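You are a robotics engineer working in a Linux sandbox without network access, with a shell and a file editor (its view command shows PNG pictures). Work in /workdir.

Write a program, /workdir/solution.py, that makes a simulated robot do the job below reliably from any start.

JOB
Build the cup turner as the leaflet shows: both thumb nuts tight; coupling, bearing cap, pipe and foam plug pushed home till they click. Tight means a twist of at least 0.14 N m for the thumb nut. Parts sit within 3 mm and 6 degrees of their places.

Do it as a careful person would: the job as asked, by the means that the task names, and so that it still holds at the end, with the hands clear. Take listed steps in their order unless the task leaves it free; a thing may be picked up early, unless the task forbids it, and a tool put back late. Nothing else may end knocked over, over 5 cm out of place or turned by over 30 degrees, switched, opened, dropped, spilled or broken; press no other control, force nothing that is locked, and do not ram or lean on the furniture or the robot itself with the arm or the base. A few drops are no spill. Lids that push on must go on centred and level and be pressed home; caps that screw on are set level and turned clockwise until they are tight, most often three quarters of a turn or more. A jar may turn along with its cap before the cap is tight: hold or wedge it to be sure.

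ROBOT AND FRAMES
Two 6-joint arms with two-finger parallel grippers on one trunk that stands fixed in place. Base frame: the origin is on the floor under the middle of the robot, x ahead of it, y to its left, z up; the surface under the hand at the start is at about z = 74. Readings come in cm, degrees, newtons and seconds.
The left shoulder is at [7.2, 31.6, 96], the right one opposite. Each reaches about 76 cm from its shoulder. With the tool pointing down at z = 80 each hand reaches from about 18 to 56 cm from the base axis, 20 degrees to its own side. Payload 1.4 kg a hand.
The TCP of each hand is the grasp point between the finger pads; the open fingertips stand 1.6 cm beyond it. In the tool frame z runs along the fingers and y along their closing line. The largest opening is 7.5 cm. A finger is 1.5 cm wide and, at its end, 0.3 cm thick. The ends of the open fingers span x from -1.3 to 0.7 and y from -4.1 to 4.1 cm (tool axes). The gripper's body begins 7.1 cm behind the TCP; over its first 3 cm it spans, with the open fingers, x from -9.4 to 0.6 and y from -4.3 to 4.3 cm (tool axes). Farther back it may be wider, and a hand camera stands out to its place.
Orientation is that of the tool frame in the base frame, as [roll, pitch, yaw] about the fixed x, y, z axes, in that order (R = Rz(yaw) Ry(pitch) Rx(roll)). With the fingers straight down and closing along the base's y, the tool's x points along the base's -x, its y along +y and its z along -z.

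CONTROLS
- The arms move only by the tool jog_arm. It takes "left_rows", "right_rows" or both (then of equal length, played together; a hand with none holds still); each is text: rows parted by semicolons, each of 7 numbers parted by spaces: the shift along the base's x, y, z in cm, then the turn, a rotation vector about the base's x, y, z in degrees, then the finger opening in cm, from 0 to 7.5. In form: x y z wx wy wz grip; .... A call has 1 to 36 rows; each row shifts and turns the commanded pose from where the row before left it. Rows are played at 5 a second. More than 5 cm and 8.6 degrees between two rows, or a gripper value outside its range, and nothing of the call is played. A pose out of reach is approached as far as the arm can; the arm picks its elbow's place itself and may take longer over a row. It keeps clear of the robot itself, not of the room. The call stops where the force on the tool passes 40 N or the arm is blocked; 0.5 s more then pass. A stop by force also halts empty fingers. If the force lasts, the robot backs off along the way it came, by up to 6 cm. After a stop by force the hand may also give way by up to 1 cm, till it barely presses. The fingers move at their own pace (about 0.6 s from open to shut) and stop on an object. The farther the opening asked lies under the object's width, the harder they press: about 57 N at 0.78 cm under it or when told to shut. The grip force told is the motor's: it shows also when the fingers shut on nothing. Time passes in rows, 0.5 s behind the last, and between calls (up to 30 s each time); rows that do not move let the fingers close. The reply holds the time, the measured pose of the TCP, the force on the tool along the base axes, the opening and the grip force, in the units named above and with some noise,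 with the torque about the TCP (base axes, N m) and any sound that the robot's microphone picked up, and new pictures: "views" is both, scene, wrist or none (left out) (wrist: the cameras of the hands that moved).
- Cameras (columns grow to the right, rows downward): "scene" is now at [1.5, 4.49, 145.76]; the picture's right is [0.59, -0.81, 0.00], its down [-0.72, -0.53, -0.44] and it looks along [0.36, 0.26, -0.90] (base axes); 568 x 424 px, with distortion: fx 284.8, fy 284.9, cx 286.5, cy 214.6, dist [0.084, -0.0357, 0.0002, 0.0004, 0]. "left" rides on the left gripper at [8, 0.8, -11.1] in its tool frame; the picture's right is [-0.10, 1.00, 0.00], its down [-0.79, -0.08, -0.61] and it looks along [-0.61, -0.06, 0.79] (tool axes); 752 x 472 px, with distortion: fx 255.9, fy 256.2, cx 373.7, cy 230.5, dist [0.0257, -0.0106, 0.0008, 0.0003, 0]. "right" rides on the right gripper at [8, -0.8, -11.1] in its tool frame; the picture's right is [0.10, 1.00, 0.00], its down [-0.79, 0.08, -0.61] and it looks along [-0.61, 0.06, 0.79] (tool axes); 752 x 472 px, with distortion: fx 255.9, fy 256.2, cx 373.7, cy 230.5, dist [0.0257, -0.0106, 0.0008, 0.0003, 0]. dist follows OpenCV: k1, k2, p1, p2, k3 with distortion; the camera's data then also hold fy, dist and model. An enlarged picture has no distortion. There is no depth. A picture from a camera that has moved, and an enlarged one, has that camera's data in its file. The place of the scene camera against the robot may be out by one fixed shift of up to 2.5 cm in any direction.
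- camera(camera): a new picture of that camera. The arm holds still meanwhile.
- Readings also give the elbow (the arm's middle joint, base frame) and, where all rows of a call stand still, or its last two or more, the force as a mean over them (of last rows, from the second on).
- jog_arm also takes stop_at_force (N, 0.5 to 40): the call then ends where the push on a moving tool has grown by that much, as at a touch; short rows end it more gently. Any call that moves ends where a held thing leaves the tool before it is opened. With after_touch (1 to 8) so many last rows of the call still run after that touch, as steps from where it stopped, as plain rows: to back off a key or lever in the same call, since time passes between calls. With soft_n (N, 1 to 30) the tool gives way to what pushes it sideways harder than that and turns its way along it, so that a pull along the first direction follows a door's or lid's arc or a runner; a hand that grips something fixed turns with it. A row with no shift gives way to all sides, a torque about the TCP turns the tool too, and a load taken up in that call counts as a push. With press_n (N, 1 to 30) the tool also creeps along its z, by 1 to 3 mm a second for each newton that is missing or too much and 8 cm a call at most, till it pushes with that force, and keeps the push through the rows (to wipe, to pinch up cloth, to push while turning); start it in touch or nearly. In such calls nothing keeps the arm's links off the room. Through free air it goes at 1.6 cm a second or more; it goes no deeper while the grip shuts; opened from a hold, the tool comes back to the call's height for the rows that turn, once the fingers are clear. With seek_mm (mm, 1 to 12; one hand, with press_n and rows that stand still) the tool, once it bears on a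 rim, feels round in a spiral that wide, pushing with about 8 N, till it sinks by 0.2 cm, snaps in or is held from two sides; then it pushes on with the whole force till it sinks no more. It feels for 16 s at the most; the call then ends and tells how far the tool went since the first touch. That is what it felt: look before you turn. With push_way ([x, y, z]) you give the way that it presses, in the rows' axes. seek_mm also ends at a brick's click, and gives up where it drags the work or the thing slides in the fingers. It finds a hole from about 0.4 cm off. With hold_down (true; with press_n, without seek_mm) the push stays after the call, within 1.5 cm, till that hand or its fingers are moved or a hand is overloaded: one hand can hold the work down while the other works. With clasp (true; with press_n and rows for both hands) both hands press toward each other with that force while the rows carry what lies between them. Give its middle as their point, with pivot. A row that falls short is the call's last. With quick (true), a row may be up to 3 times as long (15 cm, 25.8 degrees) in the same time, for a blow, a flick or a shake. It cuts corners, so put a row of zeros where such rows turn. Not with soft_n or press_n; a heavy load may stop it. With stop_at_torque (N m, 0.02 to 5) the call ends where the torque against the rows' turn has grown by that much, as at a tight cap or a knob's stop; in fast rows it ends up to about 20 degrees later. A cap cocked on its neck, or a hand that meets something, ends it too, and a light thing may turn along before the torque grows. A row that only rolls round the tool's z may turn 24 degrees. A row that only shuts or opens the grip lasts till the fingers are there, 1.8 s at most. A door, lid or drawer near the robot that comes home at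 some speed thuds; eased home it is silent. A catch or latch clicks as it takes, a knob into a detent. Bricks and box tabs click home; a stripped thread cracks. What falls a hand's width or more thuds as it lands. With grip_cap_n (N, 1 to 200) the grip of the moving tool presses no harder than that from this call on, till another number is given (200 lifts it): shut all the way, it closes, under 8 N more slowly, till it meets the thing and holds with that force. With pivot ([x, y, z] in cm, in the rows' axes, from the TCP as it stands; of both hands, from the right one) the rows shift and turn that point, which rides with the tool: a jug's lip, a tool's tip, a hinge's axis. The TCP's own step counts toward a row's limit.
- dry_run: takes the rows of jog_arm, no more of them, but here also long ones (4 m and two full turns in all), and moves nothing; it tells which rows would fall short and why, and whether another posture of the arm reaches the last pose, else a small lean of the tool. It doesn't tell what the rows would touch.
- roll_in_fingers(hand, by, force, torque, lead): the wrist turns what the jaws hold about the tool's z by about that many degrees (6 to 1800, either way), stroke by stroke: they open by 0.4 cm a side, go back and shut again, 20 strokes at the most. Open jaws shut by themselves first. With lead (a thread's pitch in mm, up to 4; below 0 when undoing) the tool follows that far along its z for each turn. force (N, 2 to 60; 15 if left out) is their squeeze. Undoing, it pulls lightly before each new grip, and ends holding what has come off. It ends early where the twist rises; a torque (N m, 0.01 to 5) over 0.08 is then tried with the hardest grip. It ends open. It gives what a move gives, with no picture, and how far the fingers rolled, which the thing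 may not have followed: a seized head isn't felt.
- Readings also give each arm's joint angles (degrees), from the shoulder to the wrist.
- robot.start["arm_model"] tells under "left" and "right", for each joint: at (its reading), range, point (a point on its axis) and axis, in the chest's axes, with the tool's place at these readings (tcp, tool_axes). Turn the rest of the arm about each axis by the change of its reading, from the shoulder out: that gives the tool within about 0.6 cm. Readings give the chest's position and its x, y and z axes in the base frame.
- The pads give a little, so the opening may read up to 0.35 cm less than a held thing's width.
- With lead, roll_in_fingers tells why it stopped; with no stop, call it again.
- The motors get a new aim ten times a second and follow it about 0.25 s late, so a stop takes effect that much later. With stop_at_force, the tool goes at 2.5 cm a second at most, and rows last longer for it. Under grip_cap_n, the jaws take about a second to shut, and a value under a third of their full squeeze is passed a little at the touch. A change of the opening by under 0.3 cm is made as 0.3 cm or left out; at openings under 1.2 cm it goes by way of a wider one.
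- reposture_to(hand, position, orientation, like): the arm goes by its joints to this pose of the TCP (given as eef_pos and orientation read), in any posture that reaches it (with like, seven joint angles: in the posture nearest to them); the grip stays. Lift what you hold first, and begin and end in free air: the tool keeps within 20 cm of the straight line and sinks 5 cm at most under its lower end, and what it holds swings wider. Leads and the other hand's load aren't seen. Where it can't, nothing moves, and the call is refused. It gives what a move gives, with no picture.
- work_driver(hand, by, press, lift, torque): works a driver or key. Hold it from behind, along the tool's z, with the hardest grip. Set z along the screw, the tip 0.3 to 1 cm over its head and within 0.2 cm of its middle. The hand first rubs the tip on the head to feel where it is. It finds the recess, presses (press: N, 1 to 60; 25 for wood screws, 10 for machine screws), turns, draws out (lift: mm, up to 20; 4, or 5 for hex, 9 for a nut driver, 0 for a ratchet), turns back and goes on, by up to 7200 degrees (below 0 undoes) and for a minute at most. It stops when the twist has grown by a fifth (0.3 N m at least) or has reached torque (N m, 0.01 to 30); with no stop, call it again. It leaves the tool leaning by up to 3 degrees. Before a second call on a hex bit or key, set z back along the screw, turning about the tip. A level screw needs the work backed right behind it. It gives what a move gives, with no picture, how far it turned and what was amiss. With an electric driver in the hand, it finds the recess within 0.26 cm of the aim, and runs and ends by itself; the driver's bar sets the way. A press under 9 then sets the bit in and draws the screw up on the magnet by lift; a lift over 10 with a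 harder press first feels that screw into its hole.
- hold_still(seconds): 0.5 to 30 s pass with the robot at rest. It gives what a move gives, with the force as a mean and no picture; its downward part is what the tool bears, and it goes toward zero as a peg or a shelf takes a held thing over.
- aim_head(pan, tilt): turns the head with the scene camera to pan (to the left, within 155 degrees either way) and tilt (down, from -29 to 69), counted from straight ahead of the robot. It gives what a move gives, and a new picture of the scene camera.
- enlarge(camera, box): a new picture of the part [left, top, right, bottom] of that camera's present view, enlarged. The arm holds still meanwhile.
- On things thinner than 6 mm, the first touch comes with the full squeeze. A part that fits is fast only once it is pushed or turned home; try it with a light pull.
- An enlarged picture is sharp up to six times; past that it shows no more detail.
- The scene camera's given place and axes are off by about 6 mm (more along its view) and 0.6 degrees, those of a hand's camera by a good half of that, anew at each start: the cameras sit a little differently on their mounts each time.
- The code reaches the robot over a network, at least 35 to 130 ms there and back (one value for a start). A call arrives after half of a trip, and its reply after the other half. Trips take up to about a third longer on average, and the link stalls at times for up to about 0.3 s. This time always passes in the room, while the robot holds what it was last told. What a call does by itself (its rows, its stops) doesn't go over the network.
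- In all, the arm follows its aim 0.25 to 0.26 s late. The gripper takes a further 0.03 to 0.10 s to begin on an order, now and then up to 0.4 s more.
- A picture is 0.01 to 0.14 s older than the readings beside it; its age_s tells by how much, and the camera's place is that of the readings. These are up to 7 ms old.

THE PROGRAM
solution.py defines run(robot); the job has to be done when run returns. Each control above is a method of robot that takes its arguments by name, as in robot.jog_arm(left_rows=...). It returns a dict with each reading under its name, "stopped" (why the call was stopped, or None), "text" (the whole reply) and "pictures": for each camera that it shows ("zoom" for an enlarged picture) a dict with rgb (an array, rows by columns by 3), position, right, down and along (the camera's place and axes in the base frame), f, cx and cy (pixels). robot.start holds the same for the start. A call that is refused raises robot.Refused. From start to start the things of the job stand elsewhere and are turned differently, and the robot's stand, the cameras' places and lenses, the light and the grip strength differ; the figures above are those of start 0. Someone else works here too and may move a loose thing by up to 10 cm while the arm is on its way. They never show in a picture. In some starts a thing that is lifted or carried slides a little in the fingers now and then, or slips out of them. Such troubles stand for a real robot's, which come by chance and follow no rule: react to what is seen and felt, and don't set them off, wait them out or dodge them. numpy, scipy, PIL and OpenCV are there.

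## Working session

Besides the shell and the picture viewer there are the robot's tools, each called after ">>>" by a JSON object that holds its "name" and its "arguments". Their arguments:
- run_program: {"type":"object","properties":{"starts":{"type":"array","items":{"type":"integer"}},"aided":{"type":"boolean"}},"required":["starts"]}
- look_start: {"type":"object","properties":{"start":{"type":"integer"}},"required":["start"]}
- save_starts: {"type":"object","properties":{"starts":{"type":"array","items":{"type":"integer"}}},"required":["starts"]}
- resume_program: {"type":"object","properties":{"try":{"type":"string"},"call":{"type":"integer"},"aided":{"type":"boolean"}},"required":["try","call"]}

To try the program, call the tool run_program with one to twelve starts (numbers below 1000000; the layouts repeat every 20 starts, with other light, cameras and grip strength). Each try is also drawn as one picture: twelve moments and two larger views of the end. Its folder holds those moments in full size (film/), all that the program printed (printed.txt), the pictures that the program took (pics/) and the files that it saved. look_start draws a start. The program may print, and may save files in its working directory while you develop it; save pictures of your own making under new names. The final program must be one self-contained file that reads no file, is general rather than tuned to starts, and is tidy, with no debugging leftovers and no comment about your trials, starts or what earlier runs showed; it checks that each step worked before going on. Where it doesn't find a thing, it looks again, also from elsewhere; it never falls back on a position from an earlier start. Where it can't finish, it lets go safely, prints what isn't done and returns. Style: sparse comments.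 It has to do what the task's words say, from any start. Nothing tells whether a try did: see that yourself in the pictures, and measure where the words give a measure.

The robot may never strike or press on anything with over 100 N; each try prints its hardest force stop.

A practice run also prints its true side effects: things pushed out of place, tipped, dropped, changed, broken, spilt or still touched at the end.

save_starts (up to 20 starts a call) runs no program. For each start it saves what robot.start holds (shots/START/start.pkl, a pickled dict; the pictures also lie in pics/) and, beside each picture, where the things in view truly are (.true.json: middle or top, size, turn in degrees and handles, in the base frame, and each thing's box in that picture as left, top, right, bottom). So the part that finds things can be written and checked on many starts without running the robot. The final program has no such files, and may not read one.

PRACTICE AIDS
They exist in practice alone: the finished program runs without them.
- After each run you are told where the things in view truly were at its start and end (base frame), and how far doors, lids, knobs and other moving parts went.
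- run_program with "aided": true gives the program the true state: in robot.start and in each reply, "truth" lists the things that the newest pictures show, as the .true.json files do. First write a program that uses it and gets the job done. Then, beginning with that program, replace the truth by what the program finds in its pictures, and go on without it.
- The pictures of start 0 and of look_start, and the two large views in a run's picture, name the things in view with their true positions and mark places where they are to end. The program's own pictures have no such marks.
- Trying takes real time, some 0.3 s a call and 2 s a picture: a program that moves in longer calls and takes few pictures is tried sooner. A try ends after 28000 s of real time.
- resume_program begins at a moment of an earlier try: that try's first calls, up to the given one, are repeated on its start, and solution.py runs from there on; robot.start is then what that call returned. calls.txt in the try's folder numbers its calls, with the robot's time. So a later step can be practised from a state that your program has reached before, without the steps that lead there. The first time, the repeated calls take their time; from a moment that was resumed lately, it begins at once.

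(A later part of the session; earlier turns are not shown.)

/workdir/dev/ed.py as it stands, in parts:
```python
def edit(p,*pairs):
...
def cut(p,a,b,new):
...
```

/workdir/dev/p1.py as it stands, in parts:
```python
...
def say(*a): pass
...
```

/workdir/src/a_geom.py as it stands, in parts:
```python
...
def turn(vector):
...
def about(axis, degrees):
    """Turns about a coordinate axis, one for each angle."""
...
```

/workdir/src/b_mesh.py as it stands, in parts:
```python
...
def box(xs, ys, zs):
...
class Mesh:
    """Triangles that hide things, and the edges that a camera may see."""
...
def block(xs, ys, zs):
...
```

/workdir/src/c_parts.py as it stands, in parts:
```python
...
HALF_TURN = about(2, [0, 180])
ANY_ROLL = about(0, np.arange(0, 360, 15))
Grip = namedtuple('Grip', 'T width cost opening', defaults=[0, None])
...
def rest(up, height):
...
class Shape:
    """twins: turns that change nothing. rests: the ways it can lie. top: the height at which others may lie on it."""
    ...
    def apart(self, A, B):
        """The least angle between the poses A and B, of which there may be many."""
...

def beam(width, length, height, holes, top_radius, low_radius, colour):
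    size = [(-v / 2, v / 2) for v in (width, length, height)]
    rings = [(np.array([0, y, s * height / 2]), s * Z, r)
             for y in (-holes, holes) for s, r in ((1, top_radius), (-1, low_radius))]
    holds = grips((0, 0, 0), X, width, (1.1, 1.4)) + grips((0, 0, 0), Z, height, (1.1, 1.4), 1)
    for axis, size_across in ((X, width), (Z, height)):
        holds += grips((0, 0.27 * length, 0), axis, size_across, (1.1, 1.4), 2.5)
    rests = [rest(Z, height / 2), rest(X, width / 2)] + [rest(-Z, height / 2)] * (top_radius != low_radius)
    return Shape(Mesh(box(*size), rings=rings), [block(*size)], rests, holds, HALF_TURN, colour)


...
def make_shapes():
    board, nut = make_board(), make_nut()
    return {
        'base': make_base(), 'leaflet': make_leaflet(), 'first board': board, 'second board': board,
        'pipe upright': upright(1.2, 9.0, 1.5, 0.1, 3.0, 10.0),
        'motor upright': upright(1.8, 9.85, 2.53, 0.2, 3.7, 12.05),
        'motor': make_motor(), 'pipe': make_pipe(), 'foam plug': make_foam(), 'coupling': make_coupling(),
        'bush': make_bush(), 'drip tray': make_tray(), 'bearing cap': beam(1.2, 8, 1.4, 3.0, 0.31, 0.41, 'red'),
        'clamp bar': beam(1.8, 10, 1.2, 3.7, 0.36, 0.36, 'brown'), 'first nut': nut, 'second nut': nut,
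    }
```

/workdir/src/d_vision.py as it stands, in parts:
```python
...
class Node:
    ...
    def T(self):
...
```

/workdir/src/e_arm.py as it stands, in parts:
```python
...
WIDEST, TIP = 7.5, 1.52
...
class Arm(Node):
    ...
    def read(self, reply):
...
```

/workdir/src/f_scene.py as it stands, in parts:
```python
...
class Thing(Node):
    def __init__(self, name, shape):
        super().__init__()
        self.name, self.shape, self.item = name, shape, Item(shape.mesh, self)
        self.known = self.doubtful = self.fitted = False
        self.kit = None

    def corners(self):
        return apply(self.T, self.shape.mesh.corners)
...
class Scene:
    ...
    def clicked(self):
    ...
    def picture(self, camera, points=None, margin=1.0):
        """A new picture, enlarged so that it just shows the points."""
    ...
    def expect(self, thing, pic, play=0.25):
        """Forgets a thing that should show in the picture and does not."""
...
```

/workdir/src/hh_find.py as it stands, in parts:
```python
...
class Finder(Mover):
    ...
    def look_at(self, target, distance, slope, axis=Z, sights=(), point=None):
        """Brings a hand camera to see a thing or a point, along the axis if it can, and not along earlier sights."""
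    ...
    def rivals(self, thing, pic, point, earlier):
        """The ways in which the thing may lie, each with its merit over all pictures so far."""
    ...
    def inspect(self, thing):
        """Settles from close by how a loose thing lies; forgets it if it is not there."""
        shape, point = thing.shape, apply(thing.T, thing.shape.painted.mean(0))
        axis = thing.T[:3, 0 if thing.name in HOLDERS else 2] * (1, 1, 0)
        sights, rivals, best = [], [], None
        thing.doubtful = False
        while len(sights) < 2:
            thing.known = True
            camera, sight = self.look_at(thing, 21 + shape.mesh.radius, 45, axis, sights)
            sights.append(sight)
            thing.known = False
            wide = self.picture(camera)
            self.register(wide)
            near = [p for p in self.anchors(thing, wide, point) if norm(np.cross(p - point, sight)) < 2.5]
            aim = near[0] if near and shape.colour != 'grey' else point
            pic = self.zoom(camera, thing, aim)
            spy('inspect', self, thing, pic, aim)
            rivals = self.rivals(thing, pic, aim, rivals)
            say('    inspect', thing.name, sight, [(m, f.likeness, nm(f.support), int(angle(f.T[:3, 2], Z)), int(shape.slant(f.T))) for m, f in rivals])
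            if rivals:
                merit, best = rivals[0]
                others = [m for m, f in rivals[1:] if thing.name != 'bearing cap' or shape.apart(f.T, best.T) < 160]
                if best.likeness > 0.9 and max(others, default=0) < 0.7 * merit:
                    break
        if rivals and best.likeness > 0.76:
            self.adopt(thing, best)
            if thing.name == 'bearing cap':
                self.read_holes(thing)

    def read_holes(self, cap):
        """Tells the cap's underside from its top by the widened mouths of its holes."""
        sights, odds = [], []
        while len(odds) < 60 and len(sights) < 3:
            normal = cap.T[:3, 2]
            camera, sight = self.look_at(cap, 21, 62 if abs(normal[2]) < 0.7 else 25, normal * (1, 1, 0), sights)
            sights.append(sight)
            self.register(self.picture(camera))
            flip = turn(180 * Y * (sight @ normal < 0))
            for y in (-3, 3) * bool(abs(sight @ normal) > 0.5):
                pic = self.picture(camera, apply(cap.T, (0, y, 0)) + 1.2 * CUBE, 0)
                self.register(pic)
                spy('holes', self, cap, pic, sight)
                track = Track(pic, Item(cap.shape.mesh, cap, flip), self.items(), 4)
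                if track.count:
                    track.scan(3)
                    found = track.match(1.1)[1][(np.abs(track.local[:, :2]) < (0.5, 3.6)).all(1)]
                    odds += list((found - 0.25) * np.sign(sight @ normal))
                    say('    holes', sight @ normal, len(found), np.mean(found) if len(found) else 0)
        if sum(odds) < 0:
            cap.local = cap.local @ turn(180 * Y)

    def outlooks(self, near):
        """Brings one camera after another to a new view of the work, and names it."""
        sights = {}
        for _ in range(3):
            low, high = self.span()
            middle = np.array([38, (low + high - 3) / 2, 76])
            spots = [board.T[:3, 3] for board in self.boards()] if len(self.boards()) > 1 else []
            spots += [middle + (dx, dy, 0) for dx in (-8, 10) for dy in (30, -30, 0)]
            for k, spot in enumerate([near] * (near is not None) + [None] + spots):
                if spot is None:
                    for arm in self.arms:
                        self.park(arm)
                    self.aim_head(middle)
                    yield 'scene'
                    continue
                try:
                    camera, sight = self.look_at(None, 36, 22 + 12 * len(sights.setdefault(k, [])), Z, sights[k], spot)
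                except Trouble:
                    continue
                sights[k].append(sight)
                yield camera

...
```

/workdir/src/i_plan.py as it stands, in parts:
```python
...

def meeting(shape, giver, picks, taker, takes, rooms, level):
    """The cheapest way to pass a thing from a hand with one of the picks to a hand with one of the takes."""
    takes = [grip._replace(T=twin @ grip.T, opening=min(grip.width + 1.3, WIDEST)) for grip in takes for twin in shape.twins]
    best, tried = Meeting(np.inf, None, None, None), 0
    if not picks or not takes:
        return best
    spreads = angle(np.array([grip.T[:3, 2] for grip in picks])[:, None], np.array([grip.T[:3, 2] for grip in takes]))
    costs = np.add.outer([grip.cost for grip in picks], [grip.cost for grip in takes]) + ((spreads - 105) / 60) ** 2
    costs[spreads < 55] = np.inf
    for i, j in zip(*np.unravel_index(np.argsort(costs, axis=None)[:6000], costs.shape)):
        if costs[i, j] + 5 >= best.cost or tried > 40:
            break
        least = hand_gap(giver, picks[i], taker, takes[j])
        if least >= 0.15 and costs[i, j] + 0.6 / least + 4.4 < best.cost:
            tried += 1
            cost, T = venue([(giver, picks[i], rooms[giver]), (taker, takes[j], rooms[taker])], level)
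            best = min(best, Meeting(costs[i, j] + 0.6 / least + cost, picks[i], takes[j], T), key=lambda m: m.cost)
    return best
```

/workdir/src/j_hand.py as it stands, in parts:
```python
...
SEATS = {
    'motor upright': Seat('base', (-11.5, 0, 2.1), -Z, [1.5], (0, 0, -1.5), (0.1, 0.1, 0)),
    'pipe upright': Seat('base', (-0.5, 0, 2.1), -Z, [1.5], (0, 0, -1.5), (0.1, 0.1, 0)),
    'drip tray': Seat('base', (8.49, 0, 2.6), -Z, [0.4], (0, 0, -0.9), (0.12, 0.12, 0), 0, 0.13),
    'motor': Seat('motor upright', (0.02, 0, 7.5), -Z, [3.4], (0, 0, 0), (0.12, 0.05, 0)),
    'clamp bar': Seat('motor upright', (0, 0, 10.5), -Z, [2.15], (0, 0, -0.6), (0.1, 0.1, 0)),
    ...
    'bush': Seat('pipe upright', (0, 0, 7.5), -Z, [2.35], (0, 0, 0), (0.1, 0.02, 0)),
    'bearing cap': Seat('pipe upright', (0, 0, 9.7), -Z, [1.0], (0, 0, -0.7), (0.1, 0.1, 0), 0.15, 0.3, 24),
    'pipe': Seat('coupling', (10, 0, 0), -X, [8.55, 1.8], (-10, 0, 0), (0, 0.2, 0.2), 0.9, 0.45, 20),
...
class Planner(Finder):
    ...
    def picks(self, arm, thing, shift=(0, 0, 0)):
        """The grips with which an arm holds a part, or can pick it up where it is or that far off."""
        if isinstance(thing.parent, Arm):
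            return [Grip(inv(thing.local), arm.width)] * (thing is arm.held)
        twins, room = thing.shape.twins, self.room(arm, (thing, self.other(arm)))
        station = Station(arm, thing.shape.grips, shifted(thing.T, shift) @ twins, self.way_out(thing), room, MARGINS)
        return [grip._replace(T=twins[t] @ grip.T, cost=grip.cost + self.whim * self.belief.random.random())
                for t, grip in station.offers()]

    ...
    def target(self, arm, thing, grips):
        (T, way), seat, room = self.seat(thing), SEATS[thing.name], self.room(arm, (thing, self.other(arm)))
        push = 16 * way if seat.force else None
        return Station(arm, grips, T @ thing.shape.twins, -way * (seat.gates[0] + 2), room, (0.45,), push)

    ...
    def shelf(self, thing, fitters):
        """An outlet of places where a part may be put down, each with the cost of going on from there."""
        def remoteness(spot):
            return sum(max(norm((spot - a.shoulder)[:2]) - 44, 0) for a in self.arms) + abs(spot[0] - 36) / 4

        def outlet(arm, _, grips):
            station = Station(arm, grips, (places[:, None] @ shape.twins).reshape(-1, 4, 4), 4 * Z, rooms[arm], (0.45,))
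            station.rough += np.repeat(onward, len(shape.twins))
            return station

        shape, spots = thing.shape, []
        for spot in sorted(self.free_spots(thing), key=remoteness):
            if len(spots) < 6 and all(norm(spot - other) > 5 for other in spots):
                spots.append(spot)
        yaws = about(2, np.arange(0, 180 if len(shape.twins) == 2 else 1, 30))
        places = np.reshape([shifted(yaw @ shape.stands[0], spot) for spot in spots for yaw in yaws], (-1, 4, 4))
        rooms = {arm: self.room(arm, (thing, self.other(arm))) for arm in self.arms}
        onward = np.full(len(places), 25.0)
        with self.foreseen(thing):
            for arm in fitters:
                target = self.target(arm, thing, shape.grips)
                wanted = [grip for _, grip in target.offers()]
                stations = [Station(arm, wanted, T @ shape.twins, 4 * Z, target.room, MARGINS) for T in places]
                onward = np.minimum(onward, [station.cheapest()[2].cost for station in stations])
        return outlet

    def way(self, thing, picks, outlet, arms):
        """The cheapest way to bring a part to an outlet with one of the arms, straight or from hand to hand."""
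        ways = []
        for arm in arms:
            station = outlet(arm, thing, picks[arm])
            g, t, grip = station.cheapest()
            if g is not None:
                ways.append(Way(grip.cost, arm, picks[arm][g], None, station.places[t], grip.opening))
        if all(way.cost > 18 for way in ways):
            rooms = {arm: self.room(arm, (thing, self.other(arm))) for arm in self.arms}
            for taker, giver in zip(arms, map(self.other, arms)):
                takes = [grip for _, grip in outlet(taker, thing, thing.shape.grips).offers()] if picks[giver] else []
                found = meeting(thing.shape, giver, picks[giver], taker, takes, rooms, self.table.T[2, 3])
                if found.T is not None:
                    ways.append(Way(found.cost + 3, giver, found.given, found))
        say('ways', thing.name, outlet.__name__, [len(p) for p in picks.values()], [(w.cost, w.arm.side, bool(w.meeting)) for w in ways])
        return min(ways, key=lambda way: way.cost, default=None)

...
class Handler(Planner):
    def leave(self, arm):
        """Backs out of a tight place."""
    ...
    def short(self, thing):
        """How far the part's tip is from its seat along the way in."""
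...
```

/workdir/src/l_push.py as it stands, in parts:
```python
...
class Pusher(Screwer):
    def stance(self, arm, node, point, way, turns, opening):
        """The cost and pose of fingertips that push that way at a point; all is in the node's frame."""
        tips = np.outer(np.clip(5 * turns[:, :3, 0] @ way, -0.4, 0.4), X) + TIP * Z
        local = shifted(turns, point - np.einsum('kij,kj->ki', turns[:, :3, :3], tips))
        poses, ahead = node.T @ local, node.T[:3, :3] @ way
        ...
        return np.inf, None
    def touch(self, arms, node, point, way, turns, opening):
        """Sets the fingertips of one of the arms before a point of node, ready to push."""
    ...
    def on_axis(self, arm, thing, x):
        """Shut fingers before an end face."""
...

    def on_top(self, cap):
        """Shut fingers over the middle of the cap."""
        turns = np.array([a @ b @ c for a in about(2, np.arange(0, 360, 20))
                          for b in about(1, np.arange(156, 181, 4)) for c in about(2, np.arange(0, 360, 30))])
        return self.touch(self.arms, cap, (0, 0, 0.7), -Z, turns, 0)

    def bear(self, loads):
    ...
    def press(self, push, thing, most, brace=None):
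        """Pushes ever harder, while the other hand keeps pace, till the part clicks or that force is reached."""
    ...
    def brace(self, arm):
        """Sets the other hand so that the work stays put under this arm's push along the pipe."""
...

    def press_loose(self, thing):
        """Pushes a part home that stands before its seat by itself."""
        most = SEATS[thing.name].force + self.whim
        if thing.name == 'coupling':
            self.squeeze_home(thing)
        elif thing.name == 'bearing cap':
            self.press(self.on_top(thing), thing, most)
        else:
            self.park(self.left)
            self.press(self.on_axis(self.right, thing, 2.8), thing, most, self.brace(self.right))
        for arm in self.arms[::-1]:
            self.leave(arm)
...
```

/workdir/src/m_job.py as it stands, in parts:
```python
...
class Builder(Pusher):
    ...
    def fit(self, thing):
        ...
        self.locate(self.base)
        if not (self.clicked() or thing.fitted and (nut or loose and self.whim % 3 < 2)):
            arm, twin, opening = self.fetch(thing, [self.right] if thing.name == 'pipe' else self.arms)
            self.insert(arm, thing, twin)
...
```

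```bash
cd /workdir; cat > /tmp/e.py <<'E'
exec(open('/workdir/dev/ed.py').read())
edit('src/c_parts.py',
"""def beam(width, length, height, holes, top_radius, low_radius, colour):""","""def beam(width, length, height, holes, twins, colour):""",
"""    rings = [(np.array([0, y, s * height / 2]), s * Z, r)
             for y in (-holes, holes) for s, r in ((1, top_radius), (-1, low_radius))]
""","""    rings = [(np.array([0, y, s * height / 2]), s * Z, 0.355) for y in (-holes, holes) for s in (1, -1)]
""",
"""    rests = [rest(Z, height / 2), rest(X, width / 2)] + [rest(-Z, height / 2)] * (top_radius != low_radius)
    return Shape(Mesh(box(*size), rings=rings), [block(*size)], rests, holds, HALF_TURN, colour)
""","""    rests = [rest(Z, height / 2), rest(X, width / 2)]
    return Shape(Mesh(box(*size), rings=rings), [block(*size)], rests, holds, twins, colour)
""",
"beam(1.2, 8, 1.4, 3.0, 0.31, 0.41, 'red')","beam(1.2, 8, 1.4, 3.0, EITHER_SIDE, 'red')",
"beam(1.8, 10, 1.2, 3.7, 0.36, 0.36, 'brown')","beam(1.8, 10, 1.2, 3.7, HALF_TURN, 'brown')",
"""ANY_ROLL = about(0,""","""EITHER_SIDE = [a @ b for a in about(1, [0, 180]) for b in HALF_TURN]
ANY_ROLL = about(0,""")
edit('src/f_scene.py',"""        self.kit = None

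    def corners""","""        self.kit, self.twins = None, shape.twins

    def corners""")
cut('src/hh_find.py',"    def read_holes(self, cap):","    def outlooks(self, near):","")
edit('src/hh_find.py',"""                others = [m for m, f in rivals[1:] if thing.name != 'bearing cap' or shape.apart(f.T, best.T) < 160]
                if best.likeness > 0.9 and max(others, default=0) < 0.7 * merit:
""","""                if best.likeness > 0.9 and all(m < 0.7 * merit for m, _ in rivals[1:]):
""","""            if thing.name == 'bearing cap':
                self.read_holes(thing)
""","")
edit('src/i_plan.py',"def meeting(shape, giver,","def meeting(twins, giver,","for grip in takes for twin in shape.twins]","for grip in takes for twin in twins]")
edit('src/j_hand.py',"twins, room = thing.shape.twins, self.room","twins, room = thing.twins, self.room",
"T @ thing.shape.twins, -way","T @ thing.twins, -way",
"(places[:, None] @ shape.twins)","(places[:, None] @ thing.twins)","np.repeat(onward, len(shape.twins))","np.repeat(onward, len(thing.twins))",
"180 if len(shape.twins) == 2 else 1","180 if len(thing.twins) <= 4 else 1","T @ shape.twins, 4 * Z, target.room","T @ thing.twins, 4 * Z, target.room",
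"meeting(thing.shape, giver","meeting(thing.twins, giver",
"(0.1, 0.1, 0), 0.15, 0.3, 24)","(0.1, 0.1, 0), 0.13, 0.3, 23)")
edit('src/l_push.py',
"""        tips = np.outer(np.clip(5 * turns[:, :3, 0] @ way, -0.4, 0.4), X) + TIP * Z
""","""        tips = np.clip(5 * way @ turns[:, :3, :3], -1, 1) * (0.4, 0.25 * (not opening), 0) + TIP * Z
""",
"""    def on_top(self, cap):
        \"\"\"Shut fingers over the middle of the cap.\"\"\"
        turns = np.array([a @ b @ c for a in about(2, np.arange(0, 360, 20))
                          for b in about(1, np.arange(156, 181, 4)) for c in about(2, np.arange(0, 360, 30))])
        return self.touch(self.arms, cap, (0, 0, 0.7), -Z, turns, 0)
""","""    def on_top(self, cap, aside):
        \"\"\"Shut fingers whose ends lie flat across the middle of the cap, so that it cannot roll.\"\"\"
        turns = np.array([a @ turn(180 * Y) @ b for a in about(0, np.arange(-28, 29, 4)) for b in HALF_TURN])
        return self.touch(self.arms, cap, (aside, 0, 0.7), -Z, turns, 0)
""",
"""    def press_loose(self, thing):""","""    def press_cap(self, cap):
        \"\"\"The cap looks alike on both sides but snaps on one only; on the other it lies flush and is turned over.\"\"\"
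        for aside in (0, 0.15, -0.15):
            push = self.on_top(cap, aside)
            self.press(push, cap, SEATS[cap.name].force)
            self.leave(push.arm)
            if self.clicked():
                return
            camera, _ = self.look_at(cap, 22, 70, cap.T[:3, 0])
            self.expect(cap, self.picture(camera))
            self.expect(cap, self.picture(camera, cap.corners()))
            say('cap stands', self.short(cap))
            if self.short(cap) < SEATS[cap.name].proud / 2:
                break
        cap.local, cap.twins = cap.local @ turn(180 * Y), HALF_TURN

    def press_loose(self, thing):""",
"""        most = SEATS[thing.name].force + self.whim
        if thing.name == 'coupling':""","""        if thing.name == 'coupling':""",
"""            self.press(self.on_top(thing), thing, most)
""","""            self.press_cap(thing)
""",
"""            self.press(self.on_axis(self.right, thing, 2.8), thing, most, self.brace(self.right))
""","""            push = self.on_axis(self.right, thing, 2.8)
            self.press(push, thing, SEATS[thing.name].force + self.whim, self.brace(self.right))
""")
edit('src/m_job.py',"""        if not (self.clicked() or thing.fitted and (nut or loose and self.whim % 3 < 2)):
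""","""        stays = thing.fitted and (nut or loose and self.whim % 3 < 2 and thing.T[2, 2] > 0)
        if not (self.clicked() or stays):
""")
E
python /tmp/e.py; grep -n "def expect" -A26 src/f_scene.py; grep -n "def refit" -A40 src/f_scene.py; cat dev/p1.py
```

```text
189:    def expect(self, thing, pic, play=0.25):
190-        """Forgets a thing that should show in the picture and does not."""
191-        score, count = self.refit(thing, pic, play)
192-        if count > 15 and score < 0.3 and not isinstance(thing.parent, Arm):
193-            thing.known = thing.fitted = False
194-            raise Trouble(f'the {thing.name} is not where it was')
195-
196-    def match(self, pic):
197-        """Fits what is known to a picture, the surest first; tells how well each node's edges agree."""
198-        belief, others, scores = self.belief, self.items(), {}
199-        todo = [i for i in others if isinstance(i.node, Thing)]
200-        if pic.node is not self.head and pic.node.parent.opening > 0.8:
201-            todo += [i for i in others if i.node is pic.node.parent and i.mesh is not i.node.body]
202-        while todo:
203-            tracks = [t for t in (Track(pic, item, others) for item in todo) if t.count >= 10]
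204-            if not tracks:
205-                break
206-            blurs = np.array([belief.blur(t) for t in tracks])
207-            limit = 5 if blurs.min() < 5 else 1.7 * blurs.min()
208-            batch, todo = ([t for t, b in zip(tracks, blurs) if (b <= limit) == near] for near in (True, False))
209-            items, todo, before = [t.item for t in batch], [t.item for t in todo], belief.state()
210-            reach = np.clip(2.5 * blurs[blurs <= limit].max(), 3, 12)
211-            trials = []
212-            for step in [None] if limit == 5 else belief.leads(pic, batch, int(min(12 + 3 * limit, 120))):
213-                fitted = belief.fit(pic, items, others, reach, step)
214-                trials.append((agreement(fitted)[0], step, fitted, {i.node: agreement(fitted, i.node) for i in items},
215-                               belief.state()))
173:    def refit(self, thing, pic, play=0.25):
174-        """Corrects the belief by a picture, with ever more play for one thing; tells its agreement and its points."""
175-        before, best, was = self.belief.state(), None, thing.local
176-        for share in (play, 1.3, 4):
177-            self.belief.restore(before)
178-            self.belief.loosen(thing, share * thing.play())
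179-            score, count = (self.match if best else self.register)(pic).get(thing, (0, 0))
180-            slide = norm((thing.local @ inv(was))[:3, 3]) * isinstance(thing.parent, Arm)
181-            if not best or score > best[0] + 0.1 + 0.05 * slide ** 2 and count > 0.6 * best[1]:
182-                best = score, count, self.belief.state()
183-            say('      refit', share, score, count, slide)
184-            if best[0] > 0.5 or best[1] == 0:
185-                break
186-        self.belief.restore(best[2])
187-        return best[:2]
188-
189-    def expect(self, thing, pic, play=0.25):
190-        """Forgets a thing that should show in the picture and does not."""
191-        score, count = self.refit(thing, pic, play)
192-        if count > 15 and score < 0.3 and not isinstance(thing.parent, Arm):
193-            thing.known = thing.fitted = False
194-            raise Trouble(f'the {thing.name} is not where it was')
195-
196-    def match(self, pic):
197-        """Fits what is known to a picture, the surest first; tells how well each node's edges agree."""
198-        belief, others, scores = self.belief, self.items(), {}
199-        todo = [i for i in others if isinstance(i.node, Thing)]
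200-        if pic.node is not self.head and pic.node.parent.opening > 0.8:
201-            todo += [i for i in others if i.node is pic.node.parent and i.mesh is not i.node.body]
202-        while todo:
203-            tracks = [t for t in (Track(pic, item, others) for item in todo) if t.count >= 10]
204-            if not tracks:
205-                break
206-            blurs = np.array([belief.blur(t) for t in tracks])
207-            limit = 5 if blurs.min() < 5 else 1.7 * blurs.min()
208-            batch, todo = ([t for t, b in zip(tracks, blurs) if (b <= limit) == near] for near in (True, False))
209-            items, todo, before = [t.item for t in batch], [t.item for t in todo], belief.state()
210-            reach = np.clip(2.5 * blurs[blurs <= limit].max(), 3, 12)
211-            trials = []
212-            for step in [None] if limit == 5 else belief.leads(pic, batch, int(min(12 + 3 * limit, 120))):
213-                fitted = belief.fit(pic, items, others, reach, step)
# offline plan of the whole job
exec(open('/workdir/dev/ts.py').read())
_say=say
def say(*a): pass
def stance_cost(s, f, *a):
    out=[]
    def touch(arm,node,point,way,turns,opening):
        try: out.append(f'{s.stance(arm,node,point,way,turns,opening)[0]:.0f}')
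        except Trouble as t: out.append('FAIL')
    s.touch=touch; f(*a); return out[0] if out else ''
def plan(n):
    s=truth_scene(n); b=s.base; t0=time.time()
    for k in range(3):
        m = s.base_move()
        if not m: break
        b.local=inv(s.table.T)@m[2]
    line=f'{n} {b.T[:2,3].round()} {heading(b.T[:3,0]):.0f} '
    def step(th, way, picks, fitters):
        way=way or any(picks.values()) and s.way(th,picks,outlet:=s.shelf(th,fitters),s.arms)
        if not way:
            f=next(s.sweeps(th),None)
            if not f: return f'NONE{[len(p) for p in picks.values()]},'
            T=shifted(th.T,f[3])
            if th.shape.slant(T)>7: T=pose((*T[:2,3],74.65))
            s.put(th,th.parent,T,np.zeros(6)); return f'nudge{nm(f[0])}{f[3][:2].round()},'
        if way.meeting:
            a=s.other(way.arm); g,t,_=(st:=outlet(a,th,[way.meeting.taken])).cheapest(); place=st.places[t]
        else: place=way.place
        s.put(th,s.under(th,place[:3,3],0)[0],place,np.zeros(6))
        return f'shelf{nm(way.arm)}{"x"*bool(way.meeting)}{way.cost:.0f}{place[:2,3].round()},'
    for th in s.strays():
        if norm((th.T-b.T)[:2,3])<26:
            for k in range(3):
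                if s.handy(th): break
                line+=f'EARLY {nm(th)}:'+step(th,None,{a:s.picks(a,th) for a in s.arms},s.arms)+' '
    for name in SEATS:
        th=s.things[name]; t1=time.time(); fitters=[s.right] if name=='pipe' else s.arms; txt=''
        for k in range(3):
            picks={a:s.picks(a,th) for a in s.arms}
            way=s.way(th,picks,s.target,fitters)
            if way: break
            txt+=step(th,None,picks,fitters)
        arm=s.right
        if way:
            arm=s.other(way.arm) if way.meeting else way.arm
            txt+=f'{nm(way.arm)}{"x"*bool(way.meeting)}{way.cost:.0f}'
        if SEATS[name].force and name!='foam plug': txt+='b'+stance_cost(s,s.brace,arm,th)
        s.put(th,s.things[SEATS[name].host],s.seat(th)[0],np.zeros(6)); th.fitted=True
        if name=='foam plug': txt+='p'+stance_cost(s,s.on_axis,s.right,th,2.8)+'b'+stance_cost(s,s.brace,s.right,th)
        if 'nut' in name: txt+='s'+'/'.join(f'{-np.diff(s.swing(a,th))[0]}' for a in s.arms)
        line+=f'{nm(th)}:{txt}'+(f'({time.time()-t1:.0f}s)' if time.time()-t1>8 else '')+' '
    print(line,f'{time.time()-t0:.0f}s',flush=True)
for n in map(int,sys.argv[1:]): plan(n)
```

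```bash
cd /workdir; ls; ls src dev; wc -l src/*; cat dev/p1.py; cat dev/build.py
```

```text
dev
pics
runs
shots
solution.py
src
start0
dev:
blk.py
blk2.py
blk3.py
build.py
col.py
d0.py
d1.py
d2.py
d3.py
dims0.py
draw.py
dry.py
e1.py
e2.py
e3.py
e4.py
ed.py
fr.py
fr2.py
fr3.py
h1.py
h2.py
hooks.py
lg.sh
lib.py
mont.py
off.py
old_geom.py
old_mesh.py
old_vision.py
p1.py
plot.py
rect.py
replay.py
sec.sh
sp.py
sv.py
t1.py
t2.py
t3.py
t4.py
t5.py
t6.py
t7.py
t8.py
t9.py
ts.py
vb.py
x_common.py

src:
a_geom.py
b_mesh.py
c_parts.py
d_vision.py
e_arm.py
f_scene.py
h_move.py
hh_find.py
i_plan.py
j_hand.py
k_nut.py
l_push.py
m_job.py
   103 src/a_geom.py
   164 src/b_mesh.py
   192 src/c_parts.py
   329 src/d_vision.py
   199 src/e_arm.py
   224 src/f_scene.py
   137 src/h_move.py
   333 src/hh_find.py
   117 src/i_plan.py
   423 src/j_hand.py
   106 src/k_nut.py
   175 src/l_push.py
   201 src/m_job.py
  2703 total
# offline plan of the whole job
exec(open('/workdir/dev/ts.py').read())
_say=say
def say(*a): pass
def stance_cost(s, f, *a):
    out=[]
    def touch(arm,node,point,way,turns,opening):
        try: out.append(f'{s.stance(arm,node,point,way,turns,opening)[0]:.0f}')
        except Trouble as t: out.append('FAIL')
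    s.touch=touch; f(*a); return out[0] if out else ''
def plan(n):
    s=truth_scene(n); b=s.base; t0=time.time()
    for k in range(3):
        m = s.base_move()
        if not m: break
        b.local=inv(s.table.T)@m[2]
    line=f'{n} {b.T[:2,3].round()} {heading(b.T[:3,0]):.0f} '
    def step(th, way, picks, fitters):
        way=way or any(picks.values()) and s.way(th,picks,outlet:=s.shelf(th,fitters),s.arms)
        if not way:
            f=next(s.sweeps(th),None)
            if not f: return f'NONE{[len(p) for p in picks.values()]},'
            T=shifted(th.T,f[3])
            if th.shape.slant(T)>7: T=pose((*T[:2,3],74.65))
            s.put(th,th.parent,T,np.zeros(6)); return f'nudge{nm(f[0])}{f[3][:2].round()},'
        if way.meeting:
            a=s.other(way.arm); g,t,_=(st:=outlet(a,th,[way.meeting.taken])).cheapest(); place=st.places[t]
        else: place=way.place
        s.put(th,s.under(th,place[:3,3],0)[0],place,np.zeros(6))
        return f'shelf{nm(way.arm)}{"x"*bool(way.meeting)}{way.cost:.0f}{place[:2,3].round()},'
    for th in s.strays():
        if norm((th.T-b.T)[:2,3])<26:
            for k in range(3):
                if s.handy(th): break
                line+=f'EARLY {nm(th)}:'+step(th,None,{a:s.picks(a,th) for a in s.arms},s.arms)+' '
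    for name in SEATS:
        th=s.things[name]; t1=time.time(); fitters=[s.right] if name=='pipe' else s.arms; txt=''
        for k in range(3):
            picks={a:s.picks(a,th) for a in s.arms}
            way=s.way(th,picks,s.target,fitters)
            if way: break
            txt+=step(th,None,picks,fitters)
        arm=s.right
        if way:
            arm=s.other(way.arm) if way.meeting else way.arm
            txt+=f'{nm(way.arm)}{"x"*bool(way.meeting)}{way.cost:.0f}'
        if SEATS[name].force and name!='foam plug': txt+='b'+stance_cost(s,s.brace,arm,th)
        s.put(th,s.things[SEATS[name].host],s.seat(th)[0],np.zeros(6)); th.fitted=True
        if name=='foam plug': txt+='p'+stance_cost(s,s.on_axis,s.right,th,2.8)+'b'+stance_cost(s,s.brace,s.right,th)
        if 'nut' in name: txt+='s'+'/'.join(f'{-np.diff(s.swing(a,th))[0]}' for a in s.arms)
        line+=f'{nm(th)}:{txt}'+(f'({time.time()-t1:.0f}s)' if time.time()-t1>8 else '')+' '
    print(line,f'{time.time()-t0:.0f}s',flush=True)
for n in map(int,sys.argv[1:]): plan(n)
import sys,glob
src=''.join(open(f).read() for f in sorted(glob.glob('/workdir/src/*.py')))
for f in sys.argv[1:]:
    if '=' in f: src+='\n'+f+'\n'
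    else: src+='\n\n'+open('/workdir/dev/'+f+'.py').read()
compile(src,'solution.py','exec')
open('/workdir/solution.py','w').write(src)
print(len(src.splitlines()),'lines')
```

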